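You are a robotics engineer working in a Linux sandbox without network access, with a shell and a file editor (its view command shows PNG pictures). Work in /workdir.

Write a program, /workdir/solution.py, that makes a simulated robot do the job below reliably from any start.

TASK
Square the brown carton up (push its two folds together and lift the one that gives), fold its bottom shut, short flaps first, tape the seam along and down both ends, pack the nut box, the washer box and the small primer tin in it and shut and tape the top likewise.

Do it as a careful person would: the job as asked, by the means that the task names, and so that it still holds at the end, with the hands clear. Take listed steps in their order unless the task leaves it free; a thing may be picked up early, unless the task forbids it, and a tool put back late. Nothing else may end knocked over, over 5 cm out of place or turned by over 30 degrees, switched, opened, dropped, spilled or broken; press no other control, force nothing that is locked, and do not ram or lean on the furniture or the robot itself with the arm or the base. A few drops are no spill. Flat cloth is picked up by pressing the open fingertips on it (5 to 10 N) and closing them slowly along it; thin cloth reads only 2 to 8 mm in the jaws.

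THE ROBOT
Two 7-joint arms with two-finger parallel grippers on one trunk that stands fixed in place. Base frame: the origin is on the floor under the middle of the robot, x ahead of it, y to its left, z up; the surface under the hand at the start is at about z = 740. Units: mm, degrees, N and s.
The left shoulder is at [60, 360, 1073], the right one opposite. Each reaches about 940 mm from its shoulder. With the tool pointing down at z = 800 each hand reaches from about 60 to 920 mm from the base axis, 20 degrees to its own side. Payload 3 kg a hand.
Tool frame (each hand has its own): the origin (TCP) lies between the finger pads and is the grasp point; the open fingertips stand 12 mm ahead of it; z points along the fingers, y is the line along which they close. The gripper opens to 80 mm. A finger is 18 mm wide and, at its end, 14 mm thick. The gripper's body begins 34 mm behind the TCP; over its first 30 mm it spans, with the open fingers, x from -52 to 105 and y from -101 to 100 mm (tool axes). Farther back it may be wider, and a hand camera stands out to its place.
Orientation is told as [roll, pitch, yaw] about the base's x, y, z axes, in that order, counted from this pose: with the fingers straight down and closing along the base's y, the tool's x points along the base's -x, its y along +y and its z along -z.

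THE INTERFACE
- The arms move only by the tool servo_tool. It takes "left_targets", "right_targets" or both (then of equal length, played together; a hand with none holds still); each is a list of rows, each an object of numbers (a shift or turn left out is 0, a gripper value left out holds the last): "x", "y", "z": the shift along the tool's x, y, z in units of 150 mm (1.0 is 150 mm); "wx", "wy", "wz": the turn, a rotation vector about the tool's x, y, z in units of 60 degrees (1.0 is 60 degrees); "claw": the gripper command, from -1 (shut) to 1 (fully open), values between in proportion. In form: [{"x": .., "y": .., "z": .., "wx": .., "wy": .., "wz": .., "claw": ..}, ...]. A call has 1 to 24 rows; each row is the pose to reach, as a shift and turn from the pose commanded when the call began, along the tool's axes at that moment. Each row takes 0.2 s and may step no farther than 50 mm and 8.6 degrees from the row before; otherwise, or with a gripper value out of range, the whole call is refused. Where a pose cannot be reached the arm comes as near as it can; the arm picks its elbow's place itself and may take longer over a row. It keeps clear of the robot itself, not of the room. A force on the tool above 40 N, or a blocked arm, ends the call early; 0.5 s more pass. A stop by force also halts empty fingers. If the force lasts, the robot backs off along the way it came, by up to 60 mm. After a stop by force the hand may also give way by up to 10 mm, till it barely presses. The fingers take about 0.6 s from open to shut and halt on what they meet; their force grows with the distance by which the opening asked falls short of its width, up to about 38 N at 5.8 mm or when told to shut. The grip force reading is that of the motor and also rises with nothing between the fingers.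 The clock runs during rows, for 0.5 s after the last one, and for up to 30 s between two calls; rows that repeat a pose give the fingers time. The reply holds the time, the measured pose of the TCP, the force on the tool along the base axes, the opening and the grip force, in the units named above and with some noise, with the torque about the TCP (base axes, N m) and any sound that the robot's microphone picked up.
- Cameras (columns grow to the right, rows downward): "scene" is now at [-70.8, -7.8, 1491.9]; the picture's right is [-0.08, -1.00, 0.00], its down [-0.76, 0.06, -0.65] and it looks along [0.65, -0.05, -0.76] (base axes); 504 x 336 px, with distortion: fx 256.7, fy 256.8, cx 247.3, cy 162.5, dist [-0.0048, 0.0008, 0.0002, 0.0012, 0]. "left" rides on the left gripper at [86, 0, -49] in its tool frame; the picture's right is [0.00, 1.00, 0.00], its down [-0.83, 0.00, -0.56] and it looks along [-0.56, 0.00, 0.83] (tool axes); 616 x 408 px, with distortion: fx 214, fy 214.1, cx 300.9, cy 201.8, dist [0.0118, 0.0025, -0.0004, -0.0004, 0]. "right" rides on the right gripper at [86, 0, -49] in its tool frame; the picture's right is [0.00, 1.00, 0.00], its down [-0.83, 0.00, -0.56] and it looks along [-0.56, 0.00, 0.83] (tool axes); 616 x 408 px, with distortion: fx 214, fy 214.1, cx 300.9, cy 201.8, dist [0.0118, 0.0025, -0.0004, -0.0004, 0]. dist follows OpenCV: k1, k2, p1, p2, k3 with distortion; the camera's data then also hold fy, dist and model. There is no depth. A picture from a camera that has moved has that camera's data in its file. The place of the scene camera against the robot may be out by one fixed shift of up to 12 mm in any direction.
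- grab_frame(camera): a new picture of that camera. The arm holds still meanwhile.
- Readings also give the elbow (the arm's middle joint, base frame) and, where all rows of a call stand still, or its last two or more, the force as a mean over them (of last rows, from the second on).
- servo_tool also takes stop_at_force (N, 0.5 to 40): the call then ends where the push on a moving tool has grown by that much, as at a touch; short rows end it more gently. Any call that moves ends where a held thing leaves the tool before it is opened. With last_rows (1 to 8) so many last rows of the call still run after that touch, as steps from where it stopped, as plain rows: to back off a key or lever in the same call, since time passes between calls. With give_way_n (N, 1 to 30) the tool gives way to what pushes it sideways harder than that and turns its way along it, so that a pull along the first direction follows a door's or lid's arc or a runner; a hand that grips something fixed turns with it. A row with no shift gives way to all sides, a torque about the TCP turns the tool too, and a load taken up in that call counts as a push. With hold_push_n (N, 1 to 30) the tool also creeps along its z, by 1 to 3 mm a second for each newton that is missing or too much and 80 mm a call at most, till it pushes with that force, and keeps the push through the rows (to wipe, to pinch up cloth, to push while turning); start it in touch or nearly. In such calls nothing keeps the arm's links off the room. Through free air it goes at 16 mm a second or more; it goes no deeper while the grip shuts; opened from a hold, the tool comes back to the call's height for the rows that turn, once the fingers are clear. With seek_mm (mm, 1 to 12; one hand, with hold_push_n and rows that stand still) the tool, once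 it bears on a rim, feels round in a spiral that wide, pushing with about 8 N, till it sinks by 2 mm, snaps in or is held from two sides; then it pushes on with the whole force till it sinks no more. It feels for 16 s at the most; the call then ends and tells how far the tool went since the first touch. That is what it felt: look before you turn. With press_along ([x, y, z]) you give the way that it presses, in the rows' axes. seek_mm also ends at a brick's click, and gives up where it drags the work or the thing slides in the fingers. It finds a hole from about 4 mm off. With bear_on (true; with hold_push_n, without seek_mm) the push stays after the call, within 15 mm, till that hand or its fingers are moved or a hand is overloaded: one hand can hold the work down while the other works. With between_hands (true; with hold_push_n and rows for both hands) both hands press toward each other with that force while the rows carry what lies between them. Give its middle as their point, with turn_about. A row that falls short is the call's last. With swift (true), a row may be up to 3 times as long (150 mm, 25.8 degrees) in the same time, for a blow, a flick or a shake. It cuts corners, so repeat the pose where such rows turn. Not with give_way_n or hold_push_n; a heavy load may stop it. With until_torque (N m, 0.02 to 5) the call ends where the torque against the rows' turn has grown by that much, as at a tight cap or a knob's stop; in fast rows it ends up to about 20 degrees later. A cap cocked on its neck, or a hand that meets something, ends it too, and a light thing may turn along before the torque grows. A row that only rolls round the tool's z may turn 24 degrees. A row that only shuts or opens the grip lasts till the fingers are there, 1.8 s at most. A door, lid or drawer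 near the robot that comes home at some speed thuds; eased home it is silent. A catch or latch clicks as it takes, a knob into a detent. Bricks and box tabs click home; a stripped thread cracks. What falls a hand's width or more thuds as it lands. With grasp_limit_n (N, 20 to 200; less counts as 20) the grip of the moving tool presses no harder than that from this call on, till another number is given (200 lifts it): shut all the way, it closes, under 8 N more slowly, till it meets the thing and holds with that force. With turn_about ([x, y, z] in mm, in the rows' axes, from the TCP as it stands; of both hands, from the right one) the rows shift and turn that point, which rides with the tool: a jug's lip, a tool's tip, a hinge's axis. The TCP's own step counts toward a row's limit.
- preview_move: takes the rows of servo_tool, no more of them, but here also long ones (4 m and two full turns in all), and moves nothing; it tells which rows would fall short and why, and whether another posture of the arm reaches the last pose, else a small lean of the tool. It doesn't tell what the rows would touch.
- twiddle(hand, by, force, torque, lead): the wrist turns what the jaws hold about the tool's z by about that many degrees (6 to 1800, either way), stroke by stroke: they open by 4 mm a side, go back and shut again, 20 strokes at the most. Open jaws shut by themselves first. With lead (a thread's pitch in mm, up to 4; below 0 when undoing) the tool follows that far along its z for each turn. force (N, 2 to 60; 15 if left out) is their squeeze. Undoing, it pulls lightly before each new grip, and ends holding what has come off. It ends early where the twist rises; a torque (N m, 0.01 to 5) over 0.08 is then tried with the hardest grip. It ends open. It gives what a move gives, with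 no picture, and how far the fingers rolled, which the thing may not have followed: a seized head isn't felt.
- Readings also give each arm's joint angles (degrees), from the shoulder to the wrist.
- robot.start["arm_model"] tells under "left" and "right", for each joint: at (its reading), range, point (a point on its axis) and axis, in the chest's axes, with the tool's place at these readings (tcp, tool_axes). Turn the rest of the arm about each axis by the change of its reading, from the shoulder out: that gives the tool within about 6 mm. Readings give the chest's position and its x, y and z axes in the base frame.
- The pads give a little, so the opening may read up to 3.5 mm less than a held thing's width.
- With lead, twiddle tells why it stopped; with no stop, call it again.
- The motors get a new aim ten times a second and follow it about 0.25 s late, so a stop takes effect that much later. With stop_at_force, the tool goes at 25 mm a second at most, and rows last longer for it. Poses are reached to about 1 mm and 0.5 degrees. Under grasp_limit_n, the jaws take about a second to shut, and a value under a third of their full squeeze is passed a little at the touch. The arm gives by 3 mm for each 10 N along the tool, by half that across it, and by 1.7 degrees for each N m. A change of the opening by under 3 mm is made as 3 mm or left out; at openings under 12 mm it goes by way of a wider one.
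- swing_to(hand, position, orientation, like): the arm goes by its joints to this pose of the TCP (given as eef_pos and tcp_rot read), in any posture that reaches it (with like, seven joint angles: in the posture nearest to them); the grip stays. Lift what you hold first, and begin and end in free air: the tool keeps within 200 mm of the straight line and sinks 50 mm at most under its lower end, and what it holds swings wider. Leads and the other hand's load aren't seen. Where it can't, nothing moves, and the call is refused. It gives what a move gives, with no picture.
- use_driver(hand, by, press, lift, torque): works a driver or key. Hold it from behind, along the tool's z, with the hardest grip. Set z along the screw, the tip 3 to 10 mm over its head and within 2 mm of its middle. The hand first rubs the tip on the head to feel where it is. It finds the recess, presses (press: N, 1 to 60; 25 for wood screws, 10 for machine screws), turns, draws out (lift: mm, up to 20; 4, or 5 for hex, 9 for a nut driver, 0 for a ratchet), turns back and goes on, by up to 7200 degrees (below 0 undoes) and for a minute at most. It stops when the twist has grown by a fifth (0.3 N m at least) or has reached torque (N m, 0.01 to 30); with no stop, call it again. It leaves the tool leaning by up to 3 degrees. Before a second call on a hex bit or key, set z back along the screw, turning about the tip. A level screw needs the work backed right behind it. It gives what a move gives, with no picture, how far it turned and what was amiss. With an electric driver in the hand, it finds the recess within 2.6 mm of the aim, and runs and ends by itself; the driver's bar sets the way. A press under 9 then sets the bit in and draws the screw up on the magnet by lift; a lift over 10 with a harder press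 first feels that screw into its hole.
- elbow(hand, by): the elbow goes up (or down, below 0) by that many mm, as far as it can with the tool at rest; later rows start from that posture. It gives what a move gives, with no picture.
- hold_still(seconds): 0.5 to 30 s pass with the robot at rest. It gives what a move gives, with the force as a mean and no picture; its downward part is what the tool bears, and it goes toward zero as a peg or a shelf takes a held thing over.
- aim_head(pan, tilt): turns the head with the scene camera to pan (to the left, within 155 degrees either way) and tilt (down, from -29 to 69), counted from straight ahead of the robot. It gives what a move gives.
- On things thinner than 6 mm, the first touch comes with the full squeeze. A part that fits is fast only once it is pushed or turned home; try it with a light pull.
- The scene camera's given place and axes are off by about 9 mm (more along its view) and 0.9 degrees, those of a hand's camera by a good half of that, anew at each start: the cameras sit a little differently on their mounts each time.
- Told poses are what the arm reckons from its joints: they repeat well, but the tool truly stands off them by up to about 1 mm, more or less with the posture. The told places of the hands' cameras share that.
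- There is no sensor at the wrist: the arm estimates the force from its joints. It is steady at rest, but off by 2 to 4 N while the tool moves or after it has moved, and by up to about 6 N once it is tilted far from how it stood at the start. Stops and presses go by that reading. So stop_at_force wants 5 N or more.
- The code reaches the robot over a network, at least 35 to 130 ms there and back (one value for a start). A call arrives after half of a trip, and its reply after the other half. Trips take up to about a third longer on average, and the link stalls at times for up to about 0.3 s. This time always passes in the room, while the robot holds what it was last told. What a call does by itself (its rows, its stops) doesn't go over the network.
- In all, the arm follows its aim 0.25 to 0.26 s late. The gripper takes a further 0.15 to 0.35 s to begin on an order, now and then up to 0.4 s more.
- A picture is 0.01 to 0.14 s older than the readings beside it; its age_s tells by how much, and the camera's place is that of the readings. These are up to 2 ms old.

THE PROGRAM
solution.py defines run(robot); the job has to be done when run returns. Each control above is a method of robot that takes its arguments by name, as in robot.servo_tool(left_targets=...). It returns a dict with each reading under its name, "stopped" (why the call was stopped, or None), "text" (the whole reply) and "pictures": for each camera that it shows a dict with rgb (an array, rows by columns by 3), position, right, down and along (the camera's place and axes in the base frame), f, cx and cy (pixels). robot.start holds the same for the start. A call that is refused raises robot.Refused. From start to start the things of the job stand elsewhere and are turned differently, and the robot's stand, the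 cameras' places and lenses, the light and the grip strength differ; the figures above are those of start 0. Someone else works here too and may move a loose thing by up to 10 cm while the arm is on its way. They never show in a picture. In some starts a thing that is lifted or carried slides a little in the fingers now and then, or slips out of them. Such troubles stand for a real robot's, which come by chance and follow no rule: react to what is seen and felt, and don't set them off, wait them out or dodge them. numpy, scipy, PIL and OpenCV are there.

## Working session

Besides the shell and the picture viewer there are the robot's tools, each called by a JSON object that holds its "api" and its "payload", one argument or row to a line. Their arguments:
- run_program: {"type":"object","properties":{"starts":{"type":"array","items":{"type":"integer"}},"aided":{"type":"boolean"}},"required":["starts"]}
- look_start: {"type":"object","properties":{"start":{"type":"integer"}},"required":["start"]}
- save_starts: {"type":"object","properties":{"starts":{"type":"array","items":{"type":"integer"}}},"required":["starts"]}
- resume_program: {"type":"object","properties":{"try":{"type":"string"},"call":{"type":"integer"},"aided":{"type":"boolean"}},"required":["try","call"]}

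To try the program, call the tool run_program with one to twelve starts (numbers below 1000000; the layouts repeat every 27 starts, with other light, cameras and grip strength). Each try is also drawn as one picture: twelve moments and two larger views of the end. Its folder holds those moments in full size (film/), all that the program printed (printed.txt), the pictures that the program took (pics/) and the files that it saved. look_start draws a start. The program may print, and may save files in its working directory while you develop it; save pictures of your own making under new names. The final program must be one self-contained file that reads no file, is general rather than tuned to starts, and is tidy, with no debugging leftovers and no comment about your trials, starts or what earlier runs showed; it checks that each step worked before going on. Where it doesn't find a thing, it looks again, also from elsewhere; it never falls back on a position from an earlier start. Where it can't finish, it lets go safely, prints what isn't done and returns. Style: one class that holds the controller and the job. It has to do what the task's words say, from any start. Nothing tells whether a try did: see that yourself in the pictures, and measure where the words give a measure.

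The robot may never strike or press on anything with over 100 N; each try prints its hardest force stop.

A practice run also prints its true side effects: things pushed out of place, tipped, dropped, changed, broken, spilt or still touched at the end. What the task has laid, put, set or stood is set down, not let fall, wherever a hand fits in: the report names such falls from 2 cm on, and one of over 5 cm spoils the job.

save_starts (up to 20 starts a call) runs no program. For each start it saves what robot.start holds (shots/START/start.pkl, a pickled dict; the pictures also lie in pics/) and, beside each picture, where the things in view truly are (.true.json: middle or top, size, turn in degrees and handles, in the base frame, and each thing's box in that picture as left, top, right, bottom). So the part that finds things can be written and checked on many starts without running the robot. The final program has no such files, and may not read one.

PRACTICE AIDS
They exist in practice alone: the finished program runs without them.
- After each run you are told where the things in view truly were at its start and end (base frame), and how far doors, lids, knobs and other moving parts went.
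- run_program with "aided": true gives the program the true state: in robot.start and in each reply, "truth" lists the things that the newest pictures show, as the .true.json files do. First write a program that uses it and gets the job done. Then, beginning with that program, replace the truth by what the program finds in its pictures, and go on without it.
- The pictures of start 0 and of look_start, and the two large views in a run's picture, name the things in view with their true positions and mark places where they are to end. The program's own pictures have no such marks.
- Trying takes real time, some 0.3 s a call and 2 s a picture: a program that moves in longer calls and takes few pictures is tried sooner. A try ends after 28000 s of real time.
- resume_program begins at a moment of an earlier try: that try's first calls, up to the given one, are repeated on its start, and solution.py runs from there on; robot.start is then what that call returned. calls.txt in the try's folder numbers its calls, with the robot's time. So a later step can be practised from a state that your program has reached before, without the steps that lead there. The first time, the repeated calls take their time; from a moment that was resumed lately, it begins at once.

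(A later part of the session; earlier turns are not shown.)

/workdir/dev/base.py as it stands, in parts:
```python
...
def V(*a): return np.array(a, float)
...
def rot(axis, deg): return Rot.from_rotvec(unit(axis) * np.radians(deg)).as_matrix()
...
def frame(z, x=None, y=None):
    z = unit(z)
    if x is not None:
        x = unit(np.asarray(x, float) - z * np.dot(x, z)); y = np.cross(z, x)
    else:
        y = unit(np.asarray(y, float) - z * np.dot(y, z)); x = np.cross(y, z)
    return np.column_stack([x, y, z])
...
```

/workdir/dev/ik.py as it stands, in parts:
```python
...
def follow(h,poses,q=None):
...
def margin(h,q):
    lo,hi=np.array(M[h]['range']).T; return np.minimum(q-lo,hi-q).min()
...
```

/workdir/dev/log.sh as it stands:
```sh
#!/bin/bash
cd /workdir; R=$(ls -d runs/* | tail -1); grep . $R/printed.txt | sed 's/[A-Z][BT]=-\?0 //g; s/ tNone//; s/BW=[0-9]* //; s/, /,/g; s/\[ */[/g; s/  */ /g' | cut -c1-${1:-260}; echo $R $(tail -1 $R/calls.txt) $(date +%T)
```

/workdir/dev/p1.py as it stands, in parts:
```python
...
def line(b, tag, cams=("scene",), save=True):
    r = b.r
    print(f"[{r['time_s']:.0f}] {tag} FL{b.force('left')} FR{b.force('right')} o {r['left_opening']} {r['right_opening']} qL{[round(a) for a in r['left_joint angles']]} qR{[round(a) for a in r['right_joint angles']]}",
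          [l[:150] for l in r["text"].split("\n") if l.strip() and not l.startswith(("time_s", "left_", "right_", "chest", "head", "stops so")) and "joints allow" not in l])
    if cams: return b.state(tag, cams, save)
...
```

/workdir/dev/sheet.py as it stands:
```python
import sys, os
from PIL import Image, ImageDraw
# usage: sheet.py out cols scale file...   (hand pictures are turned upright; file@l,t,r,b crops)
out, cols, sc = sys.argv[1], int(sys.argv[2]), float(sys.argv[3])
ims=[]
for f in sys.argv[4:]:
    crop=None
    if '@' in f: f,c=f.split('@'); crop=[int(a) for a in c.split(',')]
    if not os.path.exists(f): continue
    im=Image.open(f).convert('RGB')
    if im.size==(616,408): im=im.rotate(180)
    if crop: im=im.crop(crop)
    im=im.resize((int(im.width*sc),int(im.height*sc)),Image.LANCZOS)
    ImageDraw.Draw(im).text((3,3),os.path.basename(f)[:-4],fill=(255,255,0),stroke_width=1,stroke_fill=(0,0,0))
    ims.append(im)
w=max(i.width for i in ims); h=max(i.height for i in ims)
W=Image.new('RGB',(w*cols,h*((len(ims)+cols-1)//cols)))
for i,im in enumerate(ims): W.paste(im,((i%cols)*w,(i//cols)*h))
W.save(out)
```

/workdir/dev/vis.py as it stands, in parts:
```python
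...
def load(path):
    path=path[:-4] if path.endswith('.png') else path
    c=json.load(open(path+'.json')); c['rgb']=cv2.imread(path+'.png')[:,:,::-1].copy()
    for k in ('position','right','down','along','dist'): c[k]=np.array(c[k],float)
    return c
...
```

View /workdir/start0/pics/000_scene.png

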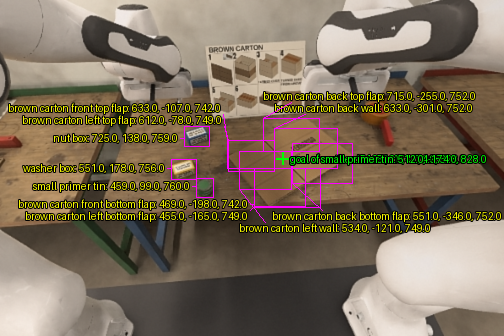

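```bash
cd /workdir; ls runs/014_start6 runs/014_start6/film; cat runs/014_start6/calls.txt | head -50; dev/log.sh; nproc; free -g
```

```text
runs/014_start6:
a20_l.json
a20_l.png
a20_r.json
a20_r.png
a60_l.json
a60_l.png
a60_r.json
a60_r.png
a72_l.json
a72_l.png
a72_r.json
a72_r.png
a90_l.json
a90_l.png
a90_r.json
a90_r.png
a90_s.json
a90_s.png
back_l.json
back_l.png
back_s.json
back_s.png
calls.txt
film
film.png
free_l.json
free_l.png
free_r.json
free_r.png
free_s.json
free_s.png
grip_left_l.json
grip_left_l.png
grip_right_r.json
grip_right_r.png
over_l.json
over_l.png
over_s.json
over_s.png
pics
pre_left_l.json
pre_left_l.png
pre_right_r.json
pre_right_r.png
printed.txt
set_l.json
set_l.png
set_s.json
set_s.png
solution.py
squeeze_r.json
squeeze_r.png
upright_l.json
upright_l.png
upright_s.json
upright_s.png

runs/014_start6/film:
00_0s.png
01_6s.png
02_12s.png
03_16s.png
04_23s.png
05_32s.png
06_42s.png
07_47s.png
08_49s.png
09_51s.png
10_53s.png
11_53s.png
1 2.7 s servo_tool
2 4.0 s servo_tool
3 5.5 s servo_tool
4 5.6 s grab_frame
5 8.4 s servo_tool
6 8.5 s grab_frame
7 8.6 s grab_frame
8 12.1 s servo_tool
9 12.2 s grab_frame
10 12.3 s grab_frame
11 14.2 s servo_tool
12 14.3 s grab_frame
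13 14.4 s grab_frame
14 16.2 s servo_tool
15 16.2 s grab_frame
16 16.3 s grab_frame
17 16.4 s grab_frame
18 22.8 s servo_tool
19 22.9 s grab_frame
20 24.2 s servo_tool
21 27.2 s servo_tool
22 27.3 s grab_frame
23 31.6 s servo_tool
24 31.7 s grab_frame
25 33.1 s servo_tool
26 36.2 s servo_tool
27 36.3 s grab_frame
28 42.0 s servo_tool
29 42.1 s grab_frame
30 42.1 s grab_frame
31 46.5 s servo_tool
32 46.6 s grab_frame
33 46.7 s grab_frame
34 49.4 s servo_tool
35 49.5 s grab_frame
36 49.5 s grab_frame
37 50.5 s servo_tool
38 50.5 s grab_frame
39 50.6 s grab_frame
40 52.2 s servo_tool
41 53.2 s servo_tool
42 53.2 s grab_frame
43 53.3 s grab_frame
44 53.4 s grab_frame
[4] down FL[-1.7 0. 1.6] FR[0.8 1.6 0.1] o 50.0 80.0 qL[27,47,14,99,-18,36,-24] qR[-10,41,1,108,15,38,-37] ['stopped in row 2 (right hand): the force on the tool passed its limit at 40 N (the readings are from after the stop); the commanded pose is now the me'
[6] squeeze FL[-7.6 23. 9.1] FR[6.2 -17.9 -1.7] o 50.2 80.1 qL[28,49,14,96,-17,38,-24] qR[-10,40,1,109,15,36,-36] []
 TRUE squeeze: LW=2 | carton:[598,-197,742] y-75.0 t0 inside:[555,-208,829] y-75.0 gun:[599,-646,769] y1.0 t0
[8] a20 FL[-3.5 10.8 5.3] FR[4.7 -11.9 0.1] o 50.2 80.1 qL[27,48,14,97,-17,37,-24] qR[-9,33,1,111,14,41,-35] []
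 TRUE a20: LW=2 | carton:[598,-194,758] y-75.0 t8 inside:[551,-194,844] y-75.0 gun:[599,-646,769] y1.0 t0
[12] a60 FL[-0.1 2.6 -1.4] FR[0.3 -0.7 -0.3] o 50.0 80.0 qL[15,48,23,110,-15,10,-32] qR[-8,21,5,116,18,50,-30] []
 TRUE a60: LW=61 RW=61 | carton:[597,-195,745] y-75.0 t1 inside:[555,-209,832] y-75.0
[14] a72 FL[-0.1 5. -5.1] FR[0.8 -4.2 5.9] o 50.0 80.0 qL[15,48,23,110,-15,10,-32] qR[-2,17,4,120,10,45,-21] []
 TRUE a72: LW=72 RW=72 | carton:[597,-194,744] y-75.0 t1 inside:[555,-207,831] y-75.0
[16] a90 FL[1.1 2.9 0.9] FR[1. -2.5 0. ] o 50.0 80.0 qL[9,43,26,118,-15,8,-34] qR[1,15,6,123,10,44,-15] []
 TRUE a90: LW=80 RW=80 | carton:[589,-166,742] y-75.0 t0 inside:[546,-178,828] y-75.0 gun:[599,-646,769] y1.0 t0
[23] pre_left FL[-1. 1.4 -0.1] FR[-1.6 1.6 0.7] o 80.0 80.0 qL[2,99,80,122,-158,134,118] qR[1,15,6,123,10,44,-15] []
 TRUE pre_left: LW=22 RW=22 | carton:[569,-94,742] y-75.0 t0 inside:[525,-105,828] y-75.0
[27] grip_left FL[0. -2.1 1. ] FR[-1.6 1.4 0.6] o 0.0 80.0 qL[-2,96,78,120,-157,126,118] qR[1,15,6,123,10,44,-15] []
 TRUE grip_left: LW=22 RW=22 | carton:[569,-94,742] y-75.0 t0 inside:[525,-105,828] y-75.0
[32] pre_right FL[0.5 -0.5 0.5] FR[-0.8 1.2 -0.7] o 0.0 80.0 qL[-2,96,78,120,-157,126,118] qR[28,7,-33,166,157,62,-173] []
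 TRUE pre_right: LW=22 RW=22 | carton:[569,-94,742] y-75.0 t0 inside:[525,-105,828] y-75.0
[36] grip_right FL[0.4 0.1 0.5] FR[-0.3 1. -0.8] o 0.0 0.0 qL[-2,96,78,120,-157,126,118] qR[29,14,-30,158,161,60,-169] []
 TRUE grip_right: LW=22 RW=22 | carton:[569,-94,742] y-75.0 t0 inside:[525,-105,828] y-75.0
[42] upright FL[0.3 1.5 -1.5] FR[0.6 1.9 0.1] o 0.0 0.0 qL[-13,82,99,81,-61,102,88] qR[-26,20,35,103,-13,83,-1] []
 TRUE upright: LW=22 RW=22 | carton:[569,-94,742] y-75.0 t0 inside:[525,-105,828] y-75.0
[46] over FL[0.2 1.5 -0.3] FR[0.2 0.7 0. ] o 0.0 0.0 qL[-22,35,68,110,-15,48,119] qR[-30,12,44,115,-28,72,-43] []
 TRUE over: LW=22 RW=22 | carton:[569,-94,742] y-75.0 t0 inside:[525,-105,828] y-75.0
[49] back FL[-0.1 1.8 -0.9] FR[-0.4 0.6 -0.2] o 0.0 0.0 qL[10,19,43,114,9,40,119] qR[-14,32,42,89,-38,84,-40] []
 TRUE back: LW=22 RW=22 | carton:[569,-94,742] y-75.0 t0 inside:[525,-105,828] y-75.0
[50] set FL[0.5 -0.8 1.2] FR[-0.2 1.3 0.6] o 0.0 0.0 qL[10,20,42,114,8,38,119] qR[-14,33,41,90,-38,82,-39] []
 TRUE set: LW=22 RW=22 | carton:[569,-94,742] y-75.0 t0 inside:[525,-105,828] y-75.0
[53] free FL[1.2 0.5 -0.4] FR[-0.2 1.1 -1.2] o 70.0 69.8 qL[9,16,43,112,11,44,118] qR[-14,30,42,87,-36,87,-42] []
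 TRUE free: LW=22 RW=22 | carton:[569,-94,742] y-75.0 t0 inside:[525,-105,828] y-75.0
runs/014_start6 44 53.4 s grab_frame 05:52:57
2
               total        used        free      shared  buff/cache   available
Mem:               3           0           3           0           0           3
Swap:              0           0           0
```

View /workdir/runs/014_start6/film.png

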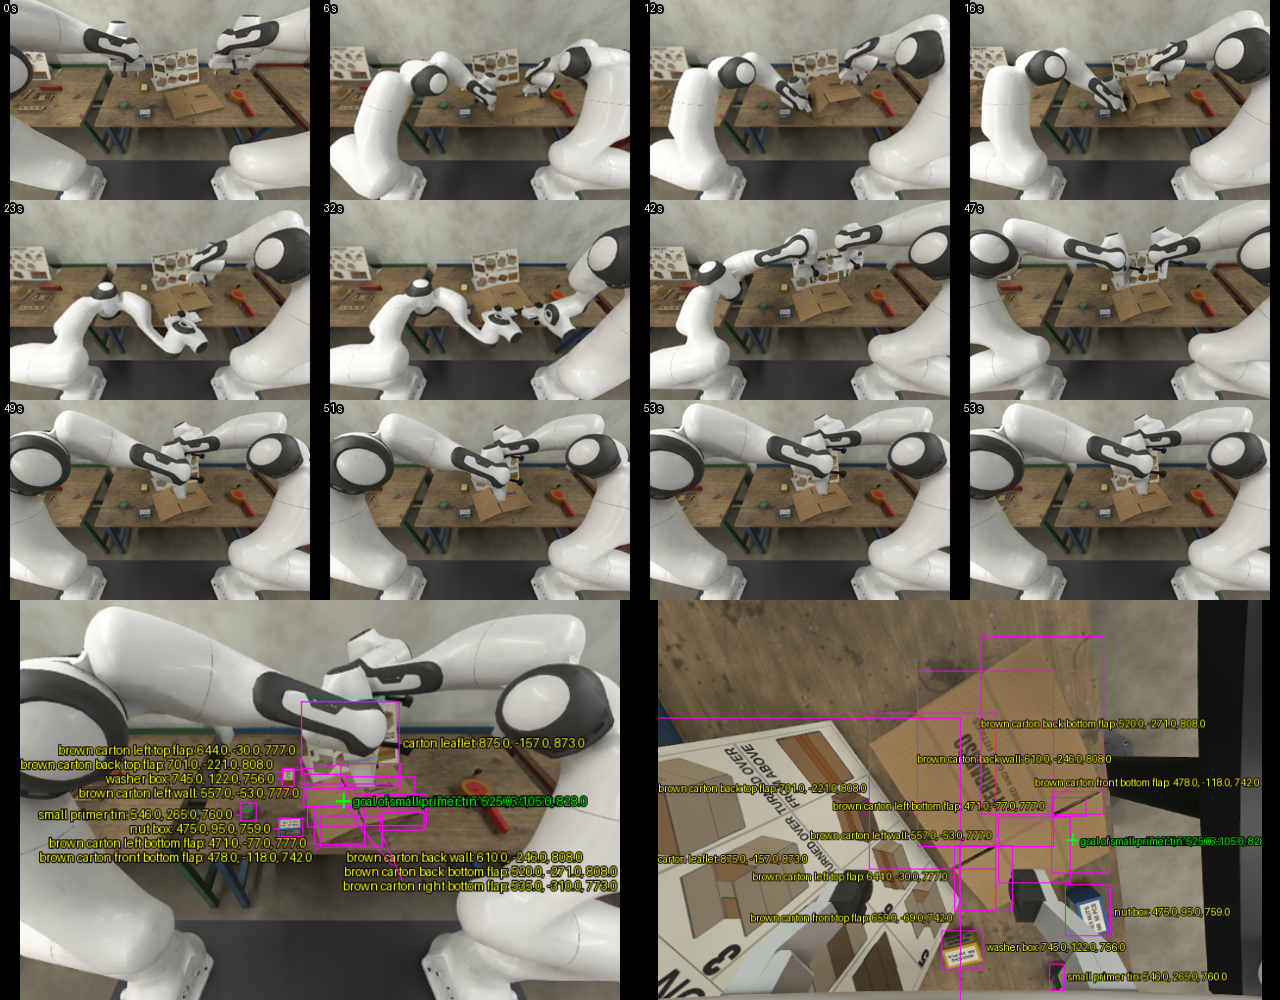

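```bash
cd /workdir; ls pics runs/003_start1 runs/004_start6 runs/005_start6 runs/011_start6 runs/012_start6 runs/013_start6; cat runs/011_start6/calls.txt | head -30
```

```text
pics:
a.png
b.png

runs/003_start1:
calls.txt
film
film.png
fold_l.json
fold_l.png
fold_r.json
fold_r.png
gun_side.json
gun_side.png
gun_side2.json
gun_side2.png
gun_top.json
gun_top.png
gun_top2.json
gun_top2.png
leaflet.json
leaflet.png
pics
printed.txt
scene.json
scene.png
solution.py

runs/004_start6:
calls.txt
film
film.png
g0.json
g0.png
g1.json
g1.png
g2.json
g2.png
g3.json
g3.png
g4.json
g4.png
pics
printed.txt
solution.py
v0.json
v0.png
v1.json
v1.png
v2.json
v2.png
v3.json
v3.png
v4.json
v4.png
v5.json
v5.png

runs/005_start6:
calls.txt
film
film.png
n0.json
n0.png
n1.json
n1.png
n2.json
n2.png
n3.json
n3.png
n4.json
n4.png
n5.json
n5.png
n6.json
n6.png
pics
printed.txt
solution.py

runs/011_start6:
calls.txt
drag_r.json
drag_r.png
end_r.json
end_r.png
end_s.json
end_s.png
film
film.png
grip_r.json
grip_r.png
lift_r.json
lift_r.png
lift_s.json
lift_s.png
pics
printed.txt
solution.py
t0.json
t0.png
t1.json
t1.png
t2.json
t2.png
t3.json
t3.png
t4.json
t4.png
t5.json
t5.png
u110.json
u110.png
u125.json
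u125.png
up_r.json
up_r.png
up_s.json
up_s.png
v1.json
v1.png

runs/012_start6:
calls.txt
film
film.png
pics
printed.txt
solution.py
w0_l.json
w0_l.png
w1_l.json
w1_l.png
w2_l.json
w2_l.png
w3_l.json
w3_l.png

runs/013_start6:
calls.txt
film
film.png
k0_0.json
k0_0.png
k0_1.json
k0_1.png
k0_2.json
k0_2.png
k1_0.json
k1_0.png
k1_1.json
k1_1.png
k1_2.json
k1_2.png
k2_0.json
k2_0.png
k2_1.json
k2_1.png
k2_2.json
k2_2.png
k3_0.json
k3_0.png
k3_1.json
k3_1.png
k3_2.json
k3_2.png
pics
printed.txt
solution.py
1 2.4 s servo_tool
2 3.5 s servo_tool
3 5.4 s servo_tool
4 5.5 s grab_frame
5 8.0 s servo_tool
6 8.1 s grab_frame
7 8.2 s grab_frame
8 13.6 s servo_tool
9 13.6 s grab_frame
10 13.7 s grab_frame
11 15.0 s servo_tool
12 16.2 s servo_tool
13 17.1 s servo_tool
14 17.2 s grab_frame
15 18.0 s servo_tool
16 18.7 s servo_tool
17 19.5 s servo_tool
18 20.2 s servo_tool
19 20.3 s grab_frame
20 21.5 s servo_tool
21 21.6 s grab_frame
22 23.1 s servo_tool
23 23.2 s grab_frame
24 25.2 s servo_tool
25 25.2 s grab_frame
26 27.2 s servo_tool
27 27.3 s grab_frame
28 27.4 s grab_frame
29 30.2 s servo_tool
30 30.2 s grab_frame
```

```bash
cd /workdir; python3 dev/sheet.py pics/a.png 2 1.5 runs/003_start1/leaflet.png runs/003_start1/gun_top.png runs/004_start6/g1.png runs/013_start6/k0_1.png
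```

```text
(no output)
```

View /workdir/pics/a.png

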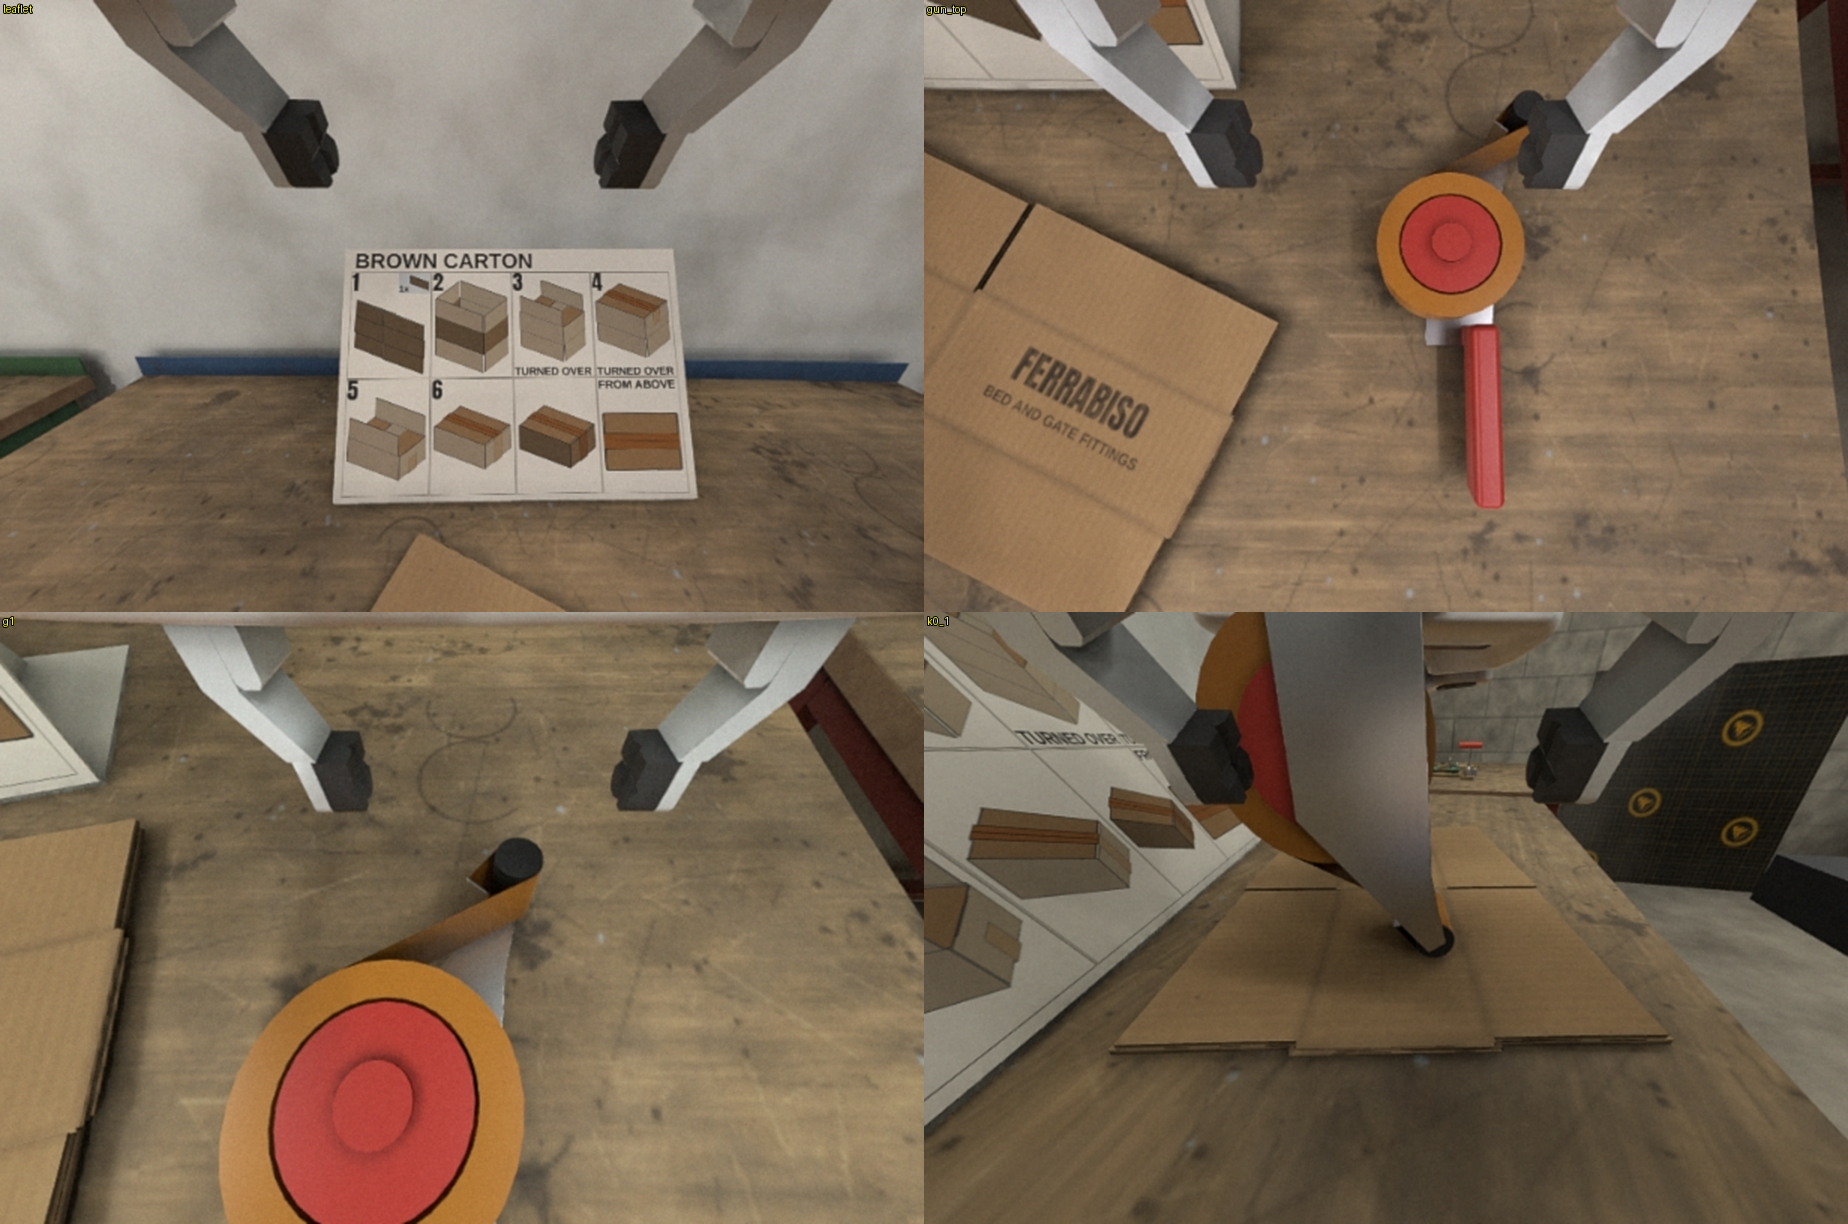

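```bash
cd /workdir; cat > dev/lay.py <<'EOF'
import json,glob,pickle,numpy as np
def layout(s):
    T={}
    for f in glob.glob(f'/workdir/shots/{s}/pics/*.true.json'):
        for t in json.load(open(f))['things']: T[t['name']]=t
    return T
if __name__=='__main__':
    import cv2
    W=np.full((5*300,6*330,3),255,np.uint8)
    for s in range(27):
        T=layout(s); ox,oy=(s%6)*330,(s//6)*300
        def px(p): return (int(ox+125-p[1]/4.2),int(oy+295-p[0]/4.2))
        def rect(c,yaw,a0,a1,b0,b1,col):
            u=np.array([np.cos(np.radians(yaw)),np.sin(np.radians(yaw))]); v=np.array([-u[1],u[0]])
            cv2.polylines(W,[np.array([px(np.array(c[:2])+a*u+b*v) for a,b in((a0,b0),(a1,b0),(a1,b1),(a0,b1))])],True,col,1,cv2.LINE_AA)
        for x in range(200,1001,200): cv2.line(W,px((x,450)),px((x,-800)),(230,230,230))
        for y in range(-800,401,200): cv2.line(W,px((0,y)),px((1100,y)),(230,230,230) if y else (180,180,180))
        for k,col in (('nut box',(255,0,0)),('washer box',(0,180,200)),('small primer tin',(0,150,0)),('red tape gun',(0,0,255)),('carton leaflet',(0,0,0))):
            if k in T: t=T[k]; a,b=t['size'][:2]; rect(t['centre'],t['yaw'],-a/2,a/2,-b/2,b/2,col)
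        t=T['brown carton']; rect(t['centre'],t['yaw'],-120,290,-137,137,(0,90,160))
        for y in (360,-360): cv2.circle(W,px((60,y)),6,(0,0,0))
        cv2.putText(W,str(s),(ox+5,oy+40),0,0.6,(0,0,0))
        if 'carton leaflet' in T:
            L=T['carton leaflet']; a=np.radians(L['yaw']); R=np.array([[np.cos(a),np.sin(a)],[-np.sin(a),np.cos(a)]])
            print(s,L['centre'][:2],L['yaw'],*[f"{k.split()[-2][:3]}{(R@(np.array(T[k]['centre'][:2])-L['centre'][:2])).round().astype(int).tolist()}{T[k]['yaw']-L['yaw']:.0f}" for k in ('brown carton','red tape gun','nut box','washer box','small primer tin') if k in T])
    cv2.imwrite('/workdir/pics/a.png',W)
EOF
python3 dev/lay.py; python3 -c "
import pickle
M=pickle.load(open('shots/0/start.pkl','rb'))['arm_model']
print(M['left']); print(M['right']['range'])"
```

```text
1 [999.0, -170.0] -88.0 bro[-67, -303]-28 tap[400, -301]88 nut[-434, -377]-61 was[-261, -430]183 pri[-296, -350]242
10 [1009.0, -223.0] -87.0 bro[-76, -397]-10 nut[-276, -371]217 was[-442, -308]6 pri[-391, -208]223
{'at': [10.9, 10.74, 4.7, 116.72, -1.11, 52.64, 16.13], 'range': [[-164.0, 164.0], [-99.0, 99.0], [-164.0, 164.0], [6.0, 174.0], [-164.0, 164.0], [-33.0, 179.0], [-209.0, 119.0]], 'point': [[60.0, 360.0, 0.0], [60.0, 360.0, 0.0], [117.8, 348.9, 310.5], [195.9, 326.9, 295.1], [537.3, 229.5, 127.4], [537.3, 229.5, 127.4], [621.8, 205.0, 20.3]], 'axis': [[0.0, 0.0, -1.0], [0.1891, 0.982, 0.0], [-0.183, 0.0352, -0.9825], [0.2675, 0.9634, -0.0153], [-0.7628, 0.2214, 0.6076], [0.2789, 0.9603, 0.0002], [0.0008, -0.0004, 1.0]], 'slides': [False, False, False, False, False, False, False], 'tcp': [621.7, 205.0, -79.7], 'tool_axes': [[-1.0, 0.0011, 0.0008], [0.0011, 1.0, 0.0004], [-0.0008, 0.0004, -1.0]]}
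[[-164.0, 164.0], [-99.0, 99.0], [-164.0, 164.0], [6.0, 174.0], [-164.0, 164.0], [-33.0, 179.0], [-209.0, 119.0]]Traceback (most recent call last):
  File "/workdir/dev/lay.py", line 20, in <module>
    t=T['brown carton']; rect(t['centre'],t['yaw'],-120,290,-137,137,(0,90,160))
      ~^^^^^^^^^^^^^^^^
KeyError: 'brown carton'
```

View /workdir/pics/a.png

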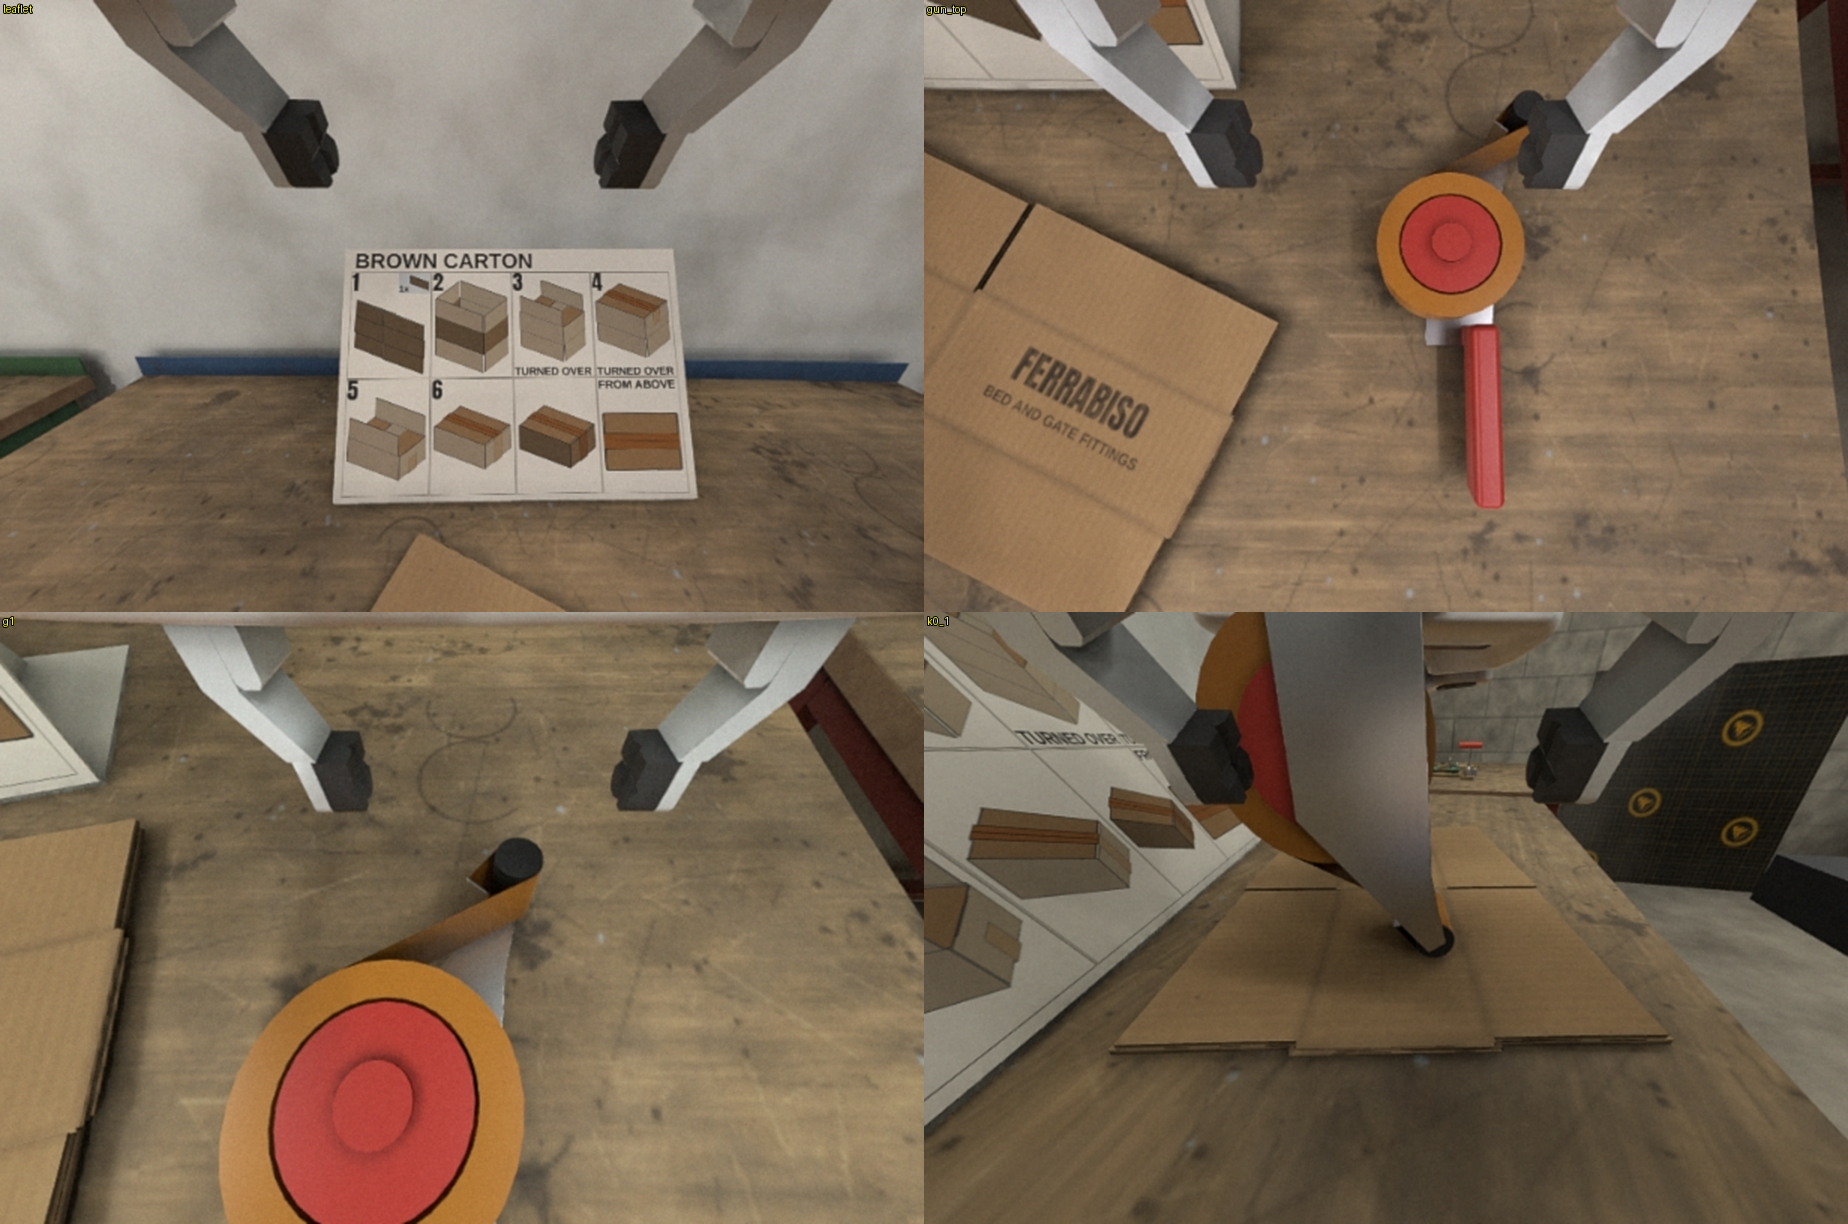

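```bash
cd /workdir; python3 - <<'EOF'
s=open('dev/lay.py').read()
s=s.replace("    return T\n","""    if 'brown carton' not in T:
        w=T['brown carton back wall']; n=-np.array(w['axis']); u=np.array([n[1],-n[0],0])
        T['brown carton']=dict(centre=(np.array(w['pivot'])-290*u).tolist(),yaw=np.degrees(np.arctan2(u[1],u[0])))
    return T
""")
open('dev/lay.py','w').write(s)
EOF
python3 dev/lay.py
```

```text
1 [999.0, -170.0] -88.0 bro[-67, -303]-28 tap[400, -301]88 nut[-434, -377]-61 was[-261, -430]183 pri[-296, -350]242
10 [1009.0, -223.0] -87.0 bro[-76, -397]-10 nut[-276, -371]217 was[-442, -308]6 pri[-391, -208]223
20 [1027.0, -308.0] -85.0 bro[-256, -346]10 nut[-487, -410]196 was[-455, -144]18 pri[-454, -301]-76
```

View /workdir/pics/a.png

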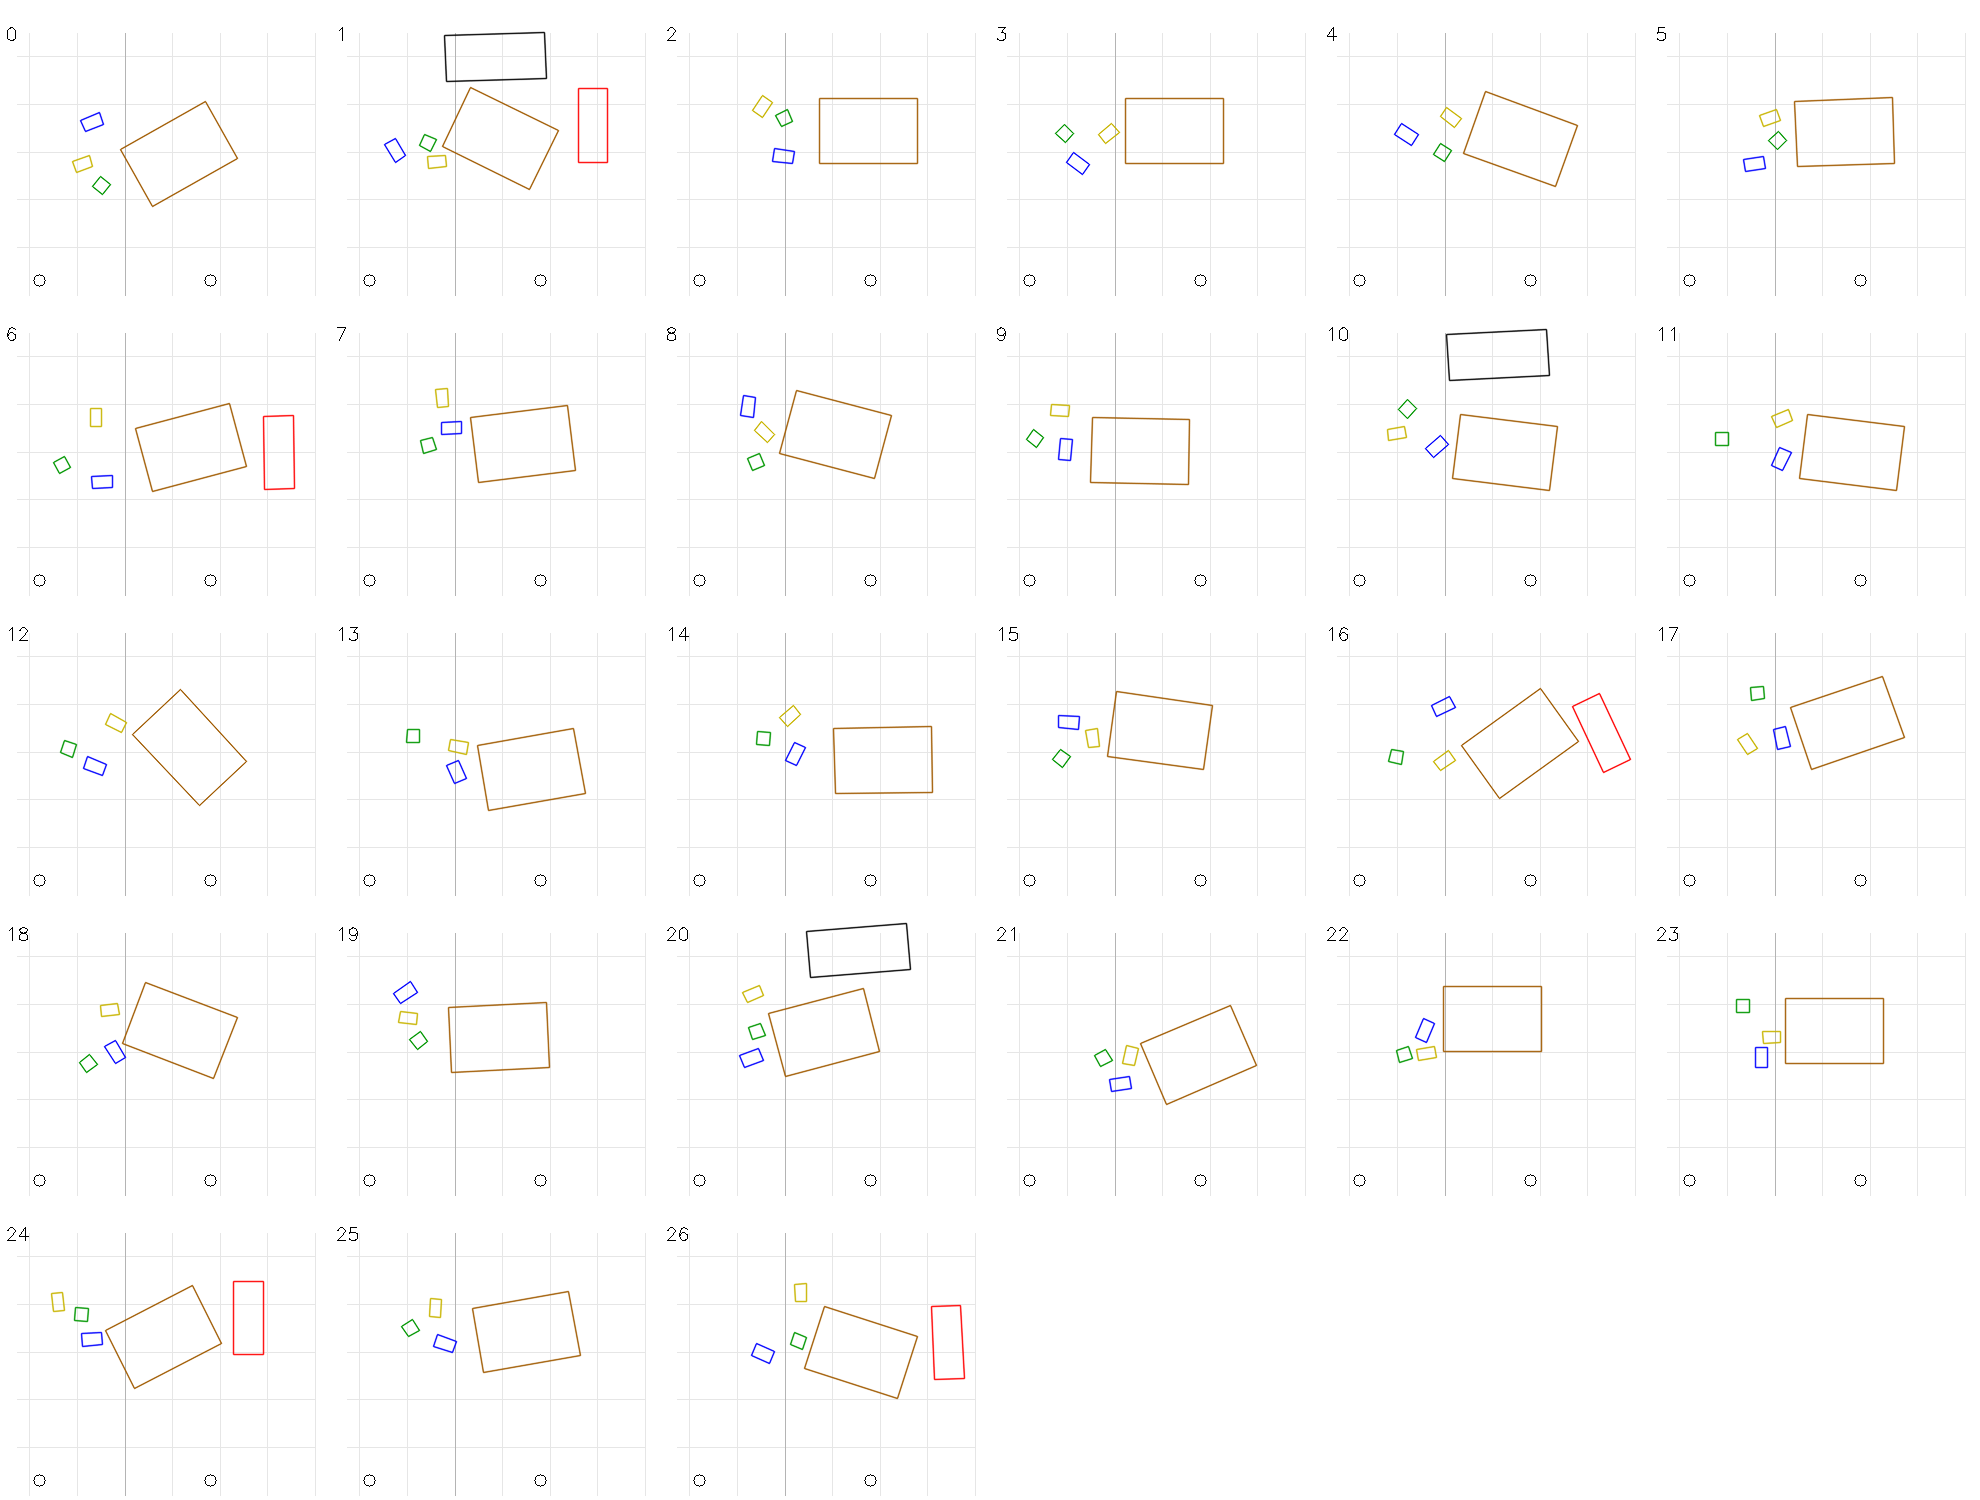

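```bash
cd /workdir; cat > dev/k1.py <<'EOF'
from ik import *
def cs(a): return np.cos(np.radians(a)), np.sin(np.radians(a))
def hold(a,w,gam,cam,pt):
    c,s=cs(gam); R=frame(a*c+w*s,x=cam*(-a*s+w*c)); return pt-R@V(-9*cam,0,11),R
for gam,cam in ((45,1),(30,1),(20,-1)):
  for beta in (25,45):
    for c0 in (V(600,-130,0),V(560,-330,0),V(690,-250,0)):
        s=f'g{gam} cam{cam} b{beta} {c0[:2]}'
        for h,sg in (('left',-1),('right',1)):
            cb,sb=cs(beta); p,R=hold(-sg*X,-Z*cb+Y*sb,gam,cam,V(sg*123.5,-10,20))
            P=[]
            for z,pit,yaw in ((1000,0,-85),(828,0,-85),(920,45,-85),(890,90,-85),(890,90,-60),(890,90,-40),(877,90,-20)):
                K=rot(Z,yaw)@rot(X,-pit); P.append((c0+z*Z+K@p,K@R))
            o=follow(h,P)[1:]
            lo,hi=np.array(M[h]['range']).T
            s+=f' | {h[0]} '+' '.join(f'{margin(h,q):.0f}q{np.minimum(q-lo,hi-q).argmin()+1}{"!" if e+a>1 else ""}' for q,e,a in o)
        print(s)
EOF
cd dev; python3 k1.py
```

```text
g45 cam1 b25 [ 600. -130.] | l 23q7 63q4 48q2 57q4 44q4 12q5 | r 33q7 67q2 39q2 9q4! 9q4! 9q4!
g45 cam1 b25 [ 560. -330.] | l 10q6 38q2 21q2 25q2 3q2 0q6! | r 43q4 41q3 26q2 1q1! 0q1! 0q1!
g45 cam1 b25 [ 690. -250.] | l 23q6 41q2 12q2! 28q2 19q2 0q2! | r 39q7 51q2 10q4! 10q4! 10q4! 10q4!
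g45 cam1 b45 [ 600. -130.] | l 0q6! 46q2 32q2 38q2 12q6 0q6! | r 30q6 47q1 29q1 0q1! 0q1! 0q1!
g45 cam1 b45 [ 560. -330.] | l 4q5 0q6! 0q6! 0q4! 0q1! 0q1! | r 33q2 53q3 36q2 11q1 0q1! 0q1!
g45 cam1 b45 [ 690. -250.] | l 0q6! 28q2 15q2 29q2 23q6 0q6! | r 14q7 55q2 14q4! 14q4! 14q4! 14q4!
g30 cam1 b25 [ 600. -130.] | l 23q7 60q4 54q2 50q4 28q5 0q5! | r 31q7 63q2 44q2 24q2! 20q2! 22q2!
g30 cam1 b25 [ 560. -330.] | l 6q6 33q2 24q2 6q2 0q2! 0q2! | r 42q3 43q3 28q2 8q1! 0q1! 0q1!
g30 cam1 b25 [ 690. -250.] | l 20q2 38q2 23q2 34q2 31q5 0q5! | r 37q7 48q2 18q2! 13q2! 18q2! 22q2!
g30 cam1 b45 [ 600. -130.] | l 3q6 38q2 36q2 25q2 0q6! 0q6! | r 26q2 50q2 36q1 2q1! 4q1! 3q1!
g30 cam1 b45 [ 560. -330.] | l 0q6! 32q2 14q2 15q6 0q6! 0q6! | r 28q2 46q2 34q2 16q2! 4q1! 1q1!
g30 cam1 b45 [ 690. -250.] | l 6q6 16q2 13q2 19q2 1q6 0q6! | r 16q7 51q2 25q2 8q4! 8q4! 8q4!
g20 cam-1 b25 [ 600. -130.] | l 51q5 57q7 15q7 35q7 14q5 0q5! | r 56q4 61q7 19q7 2q7! 2q7! 8q7!
g20 cam-1 b25 [ 560. -330.] | l 36q5 55q7 12q7 35q5 0q5! 0q2! | r 59q2 62q2 28q7 9q7! 11q4! 11q4!
g20 cam-1 b25 [ 690. -250.] | l 45q2 43q7 0q7 28q7 12q5 0q5! | r 49q2 48q2 0q7 2q7! 1q7! 12q7!
g20 cam-1 b45 [ 600. -130.] | l 42q5 55q4 34q7 46q4 6q5 0q5! | r 54q4 61q4 39q7 26q2 10q2! 11q2!
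g20 cam-1 b45 [ 560. -330.] | l 24q5 57q2 30q7 27q5 0q5! 0q2! | r 58q2 65q2 48q7 18q2 23q2! 25q2!
g20 cam-1 b45 [ 690. -250.] | l 44q2 52q2 18q7 48q7 4q5 0q5! | r 50q2 53q2 26q7 17q7! 18q2! 21q2!
```

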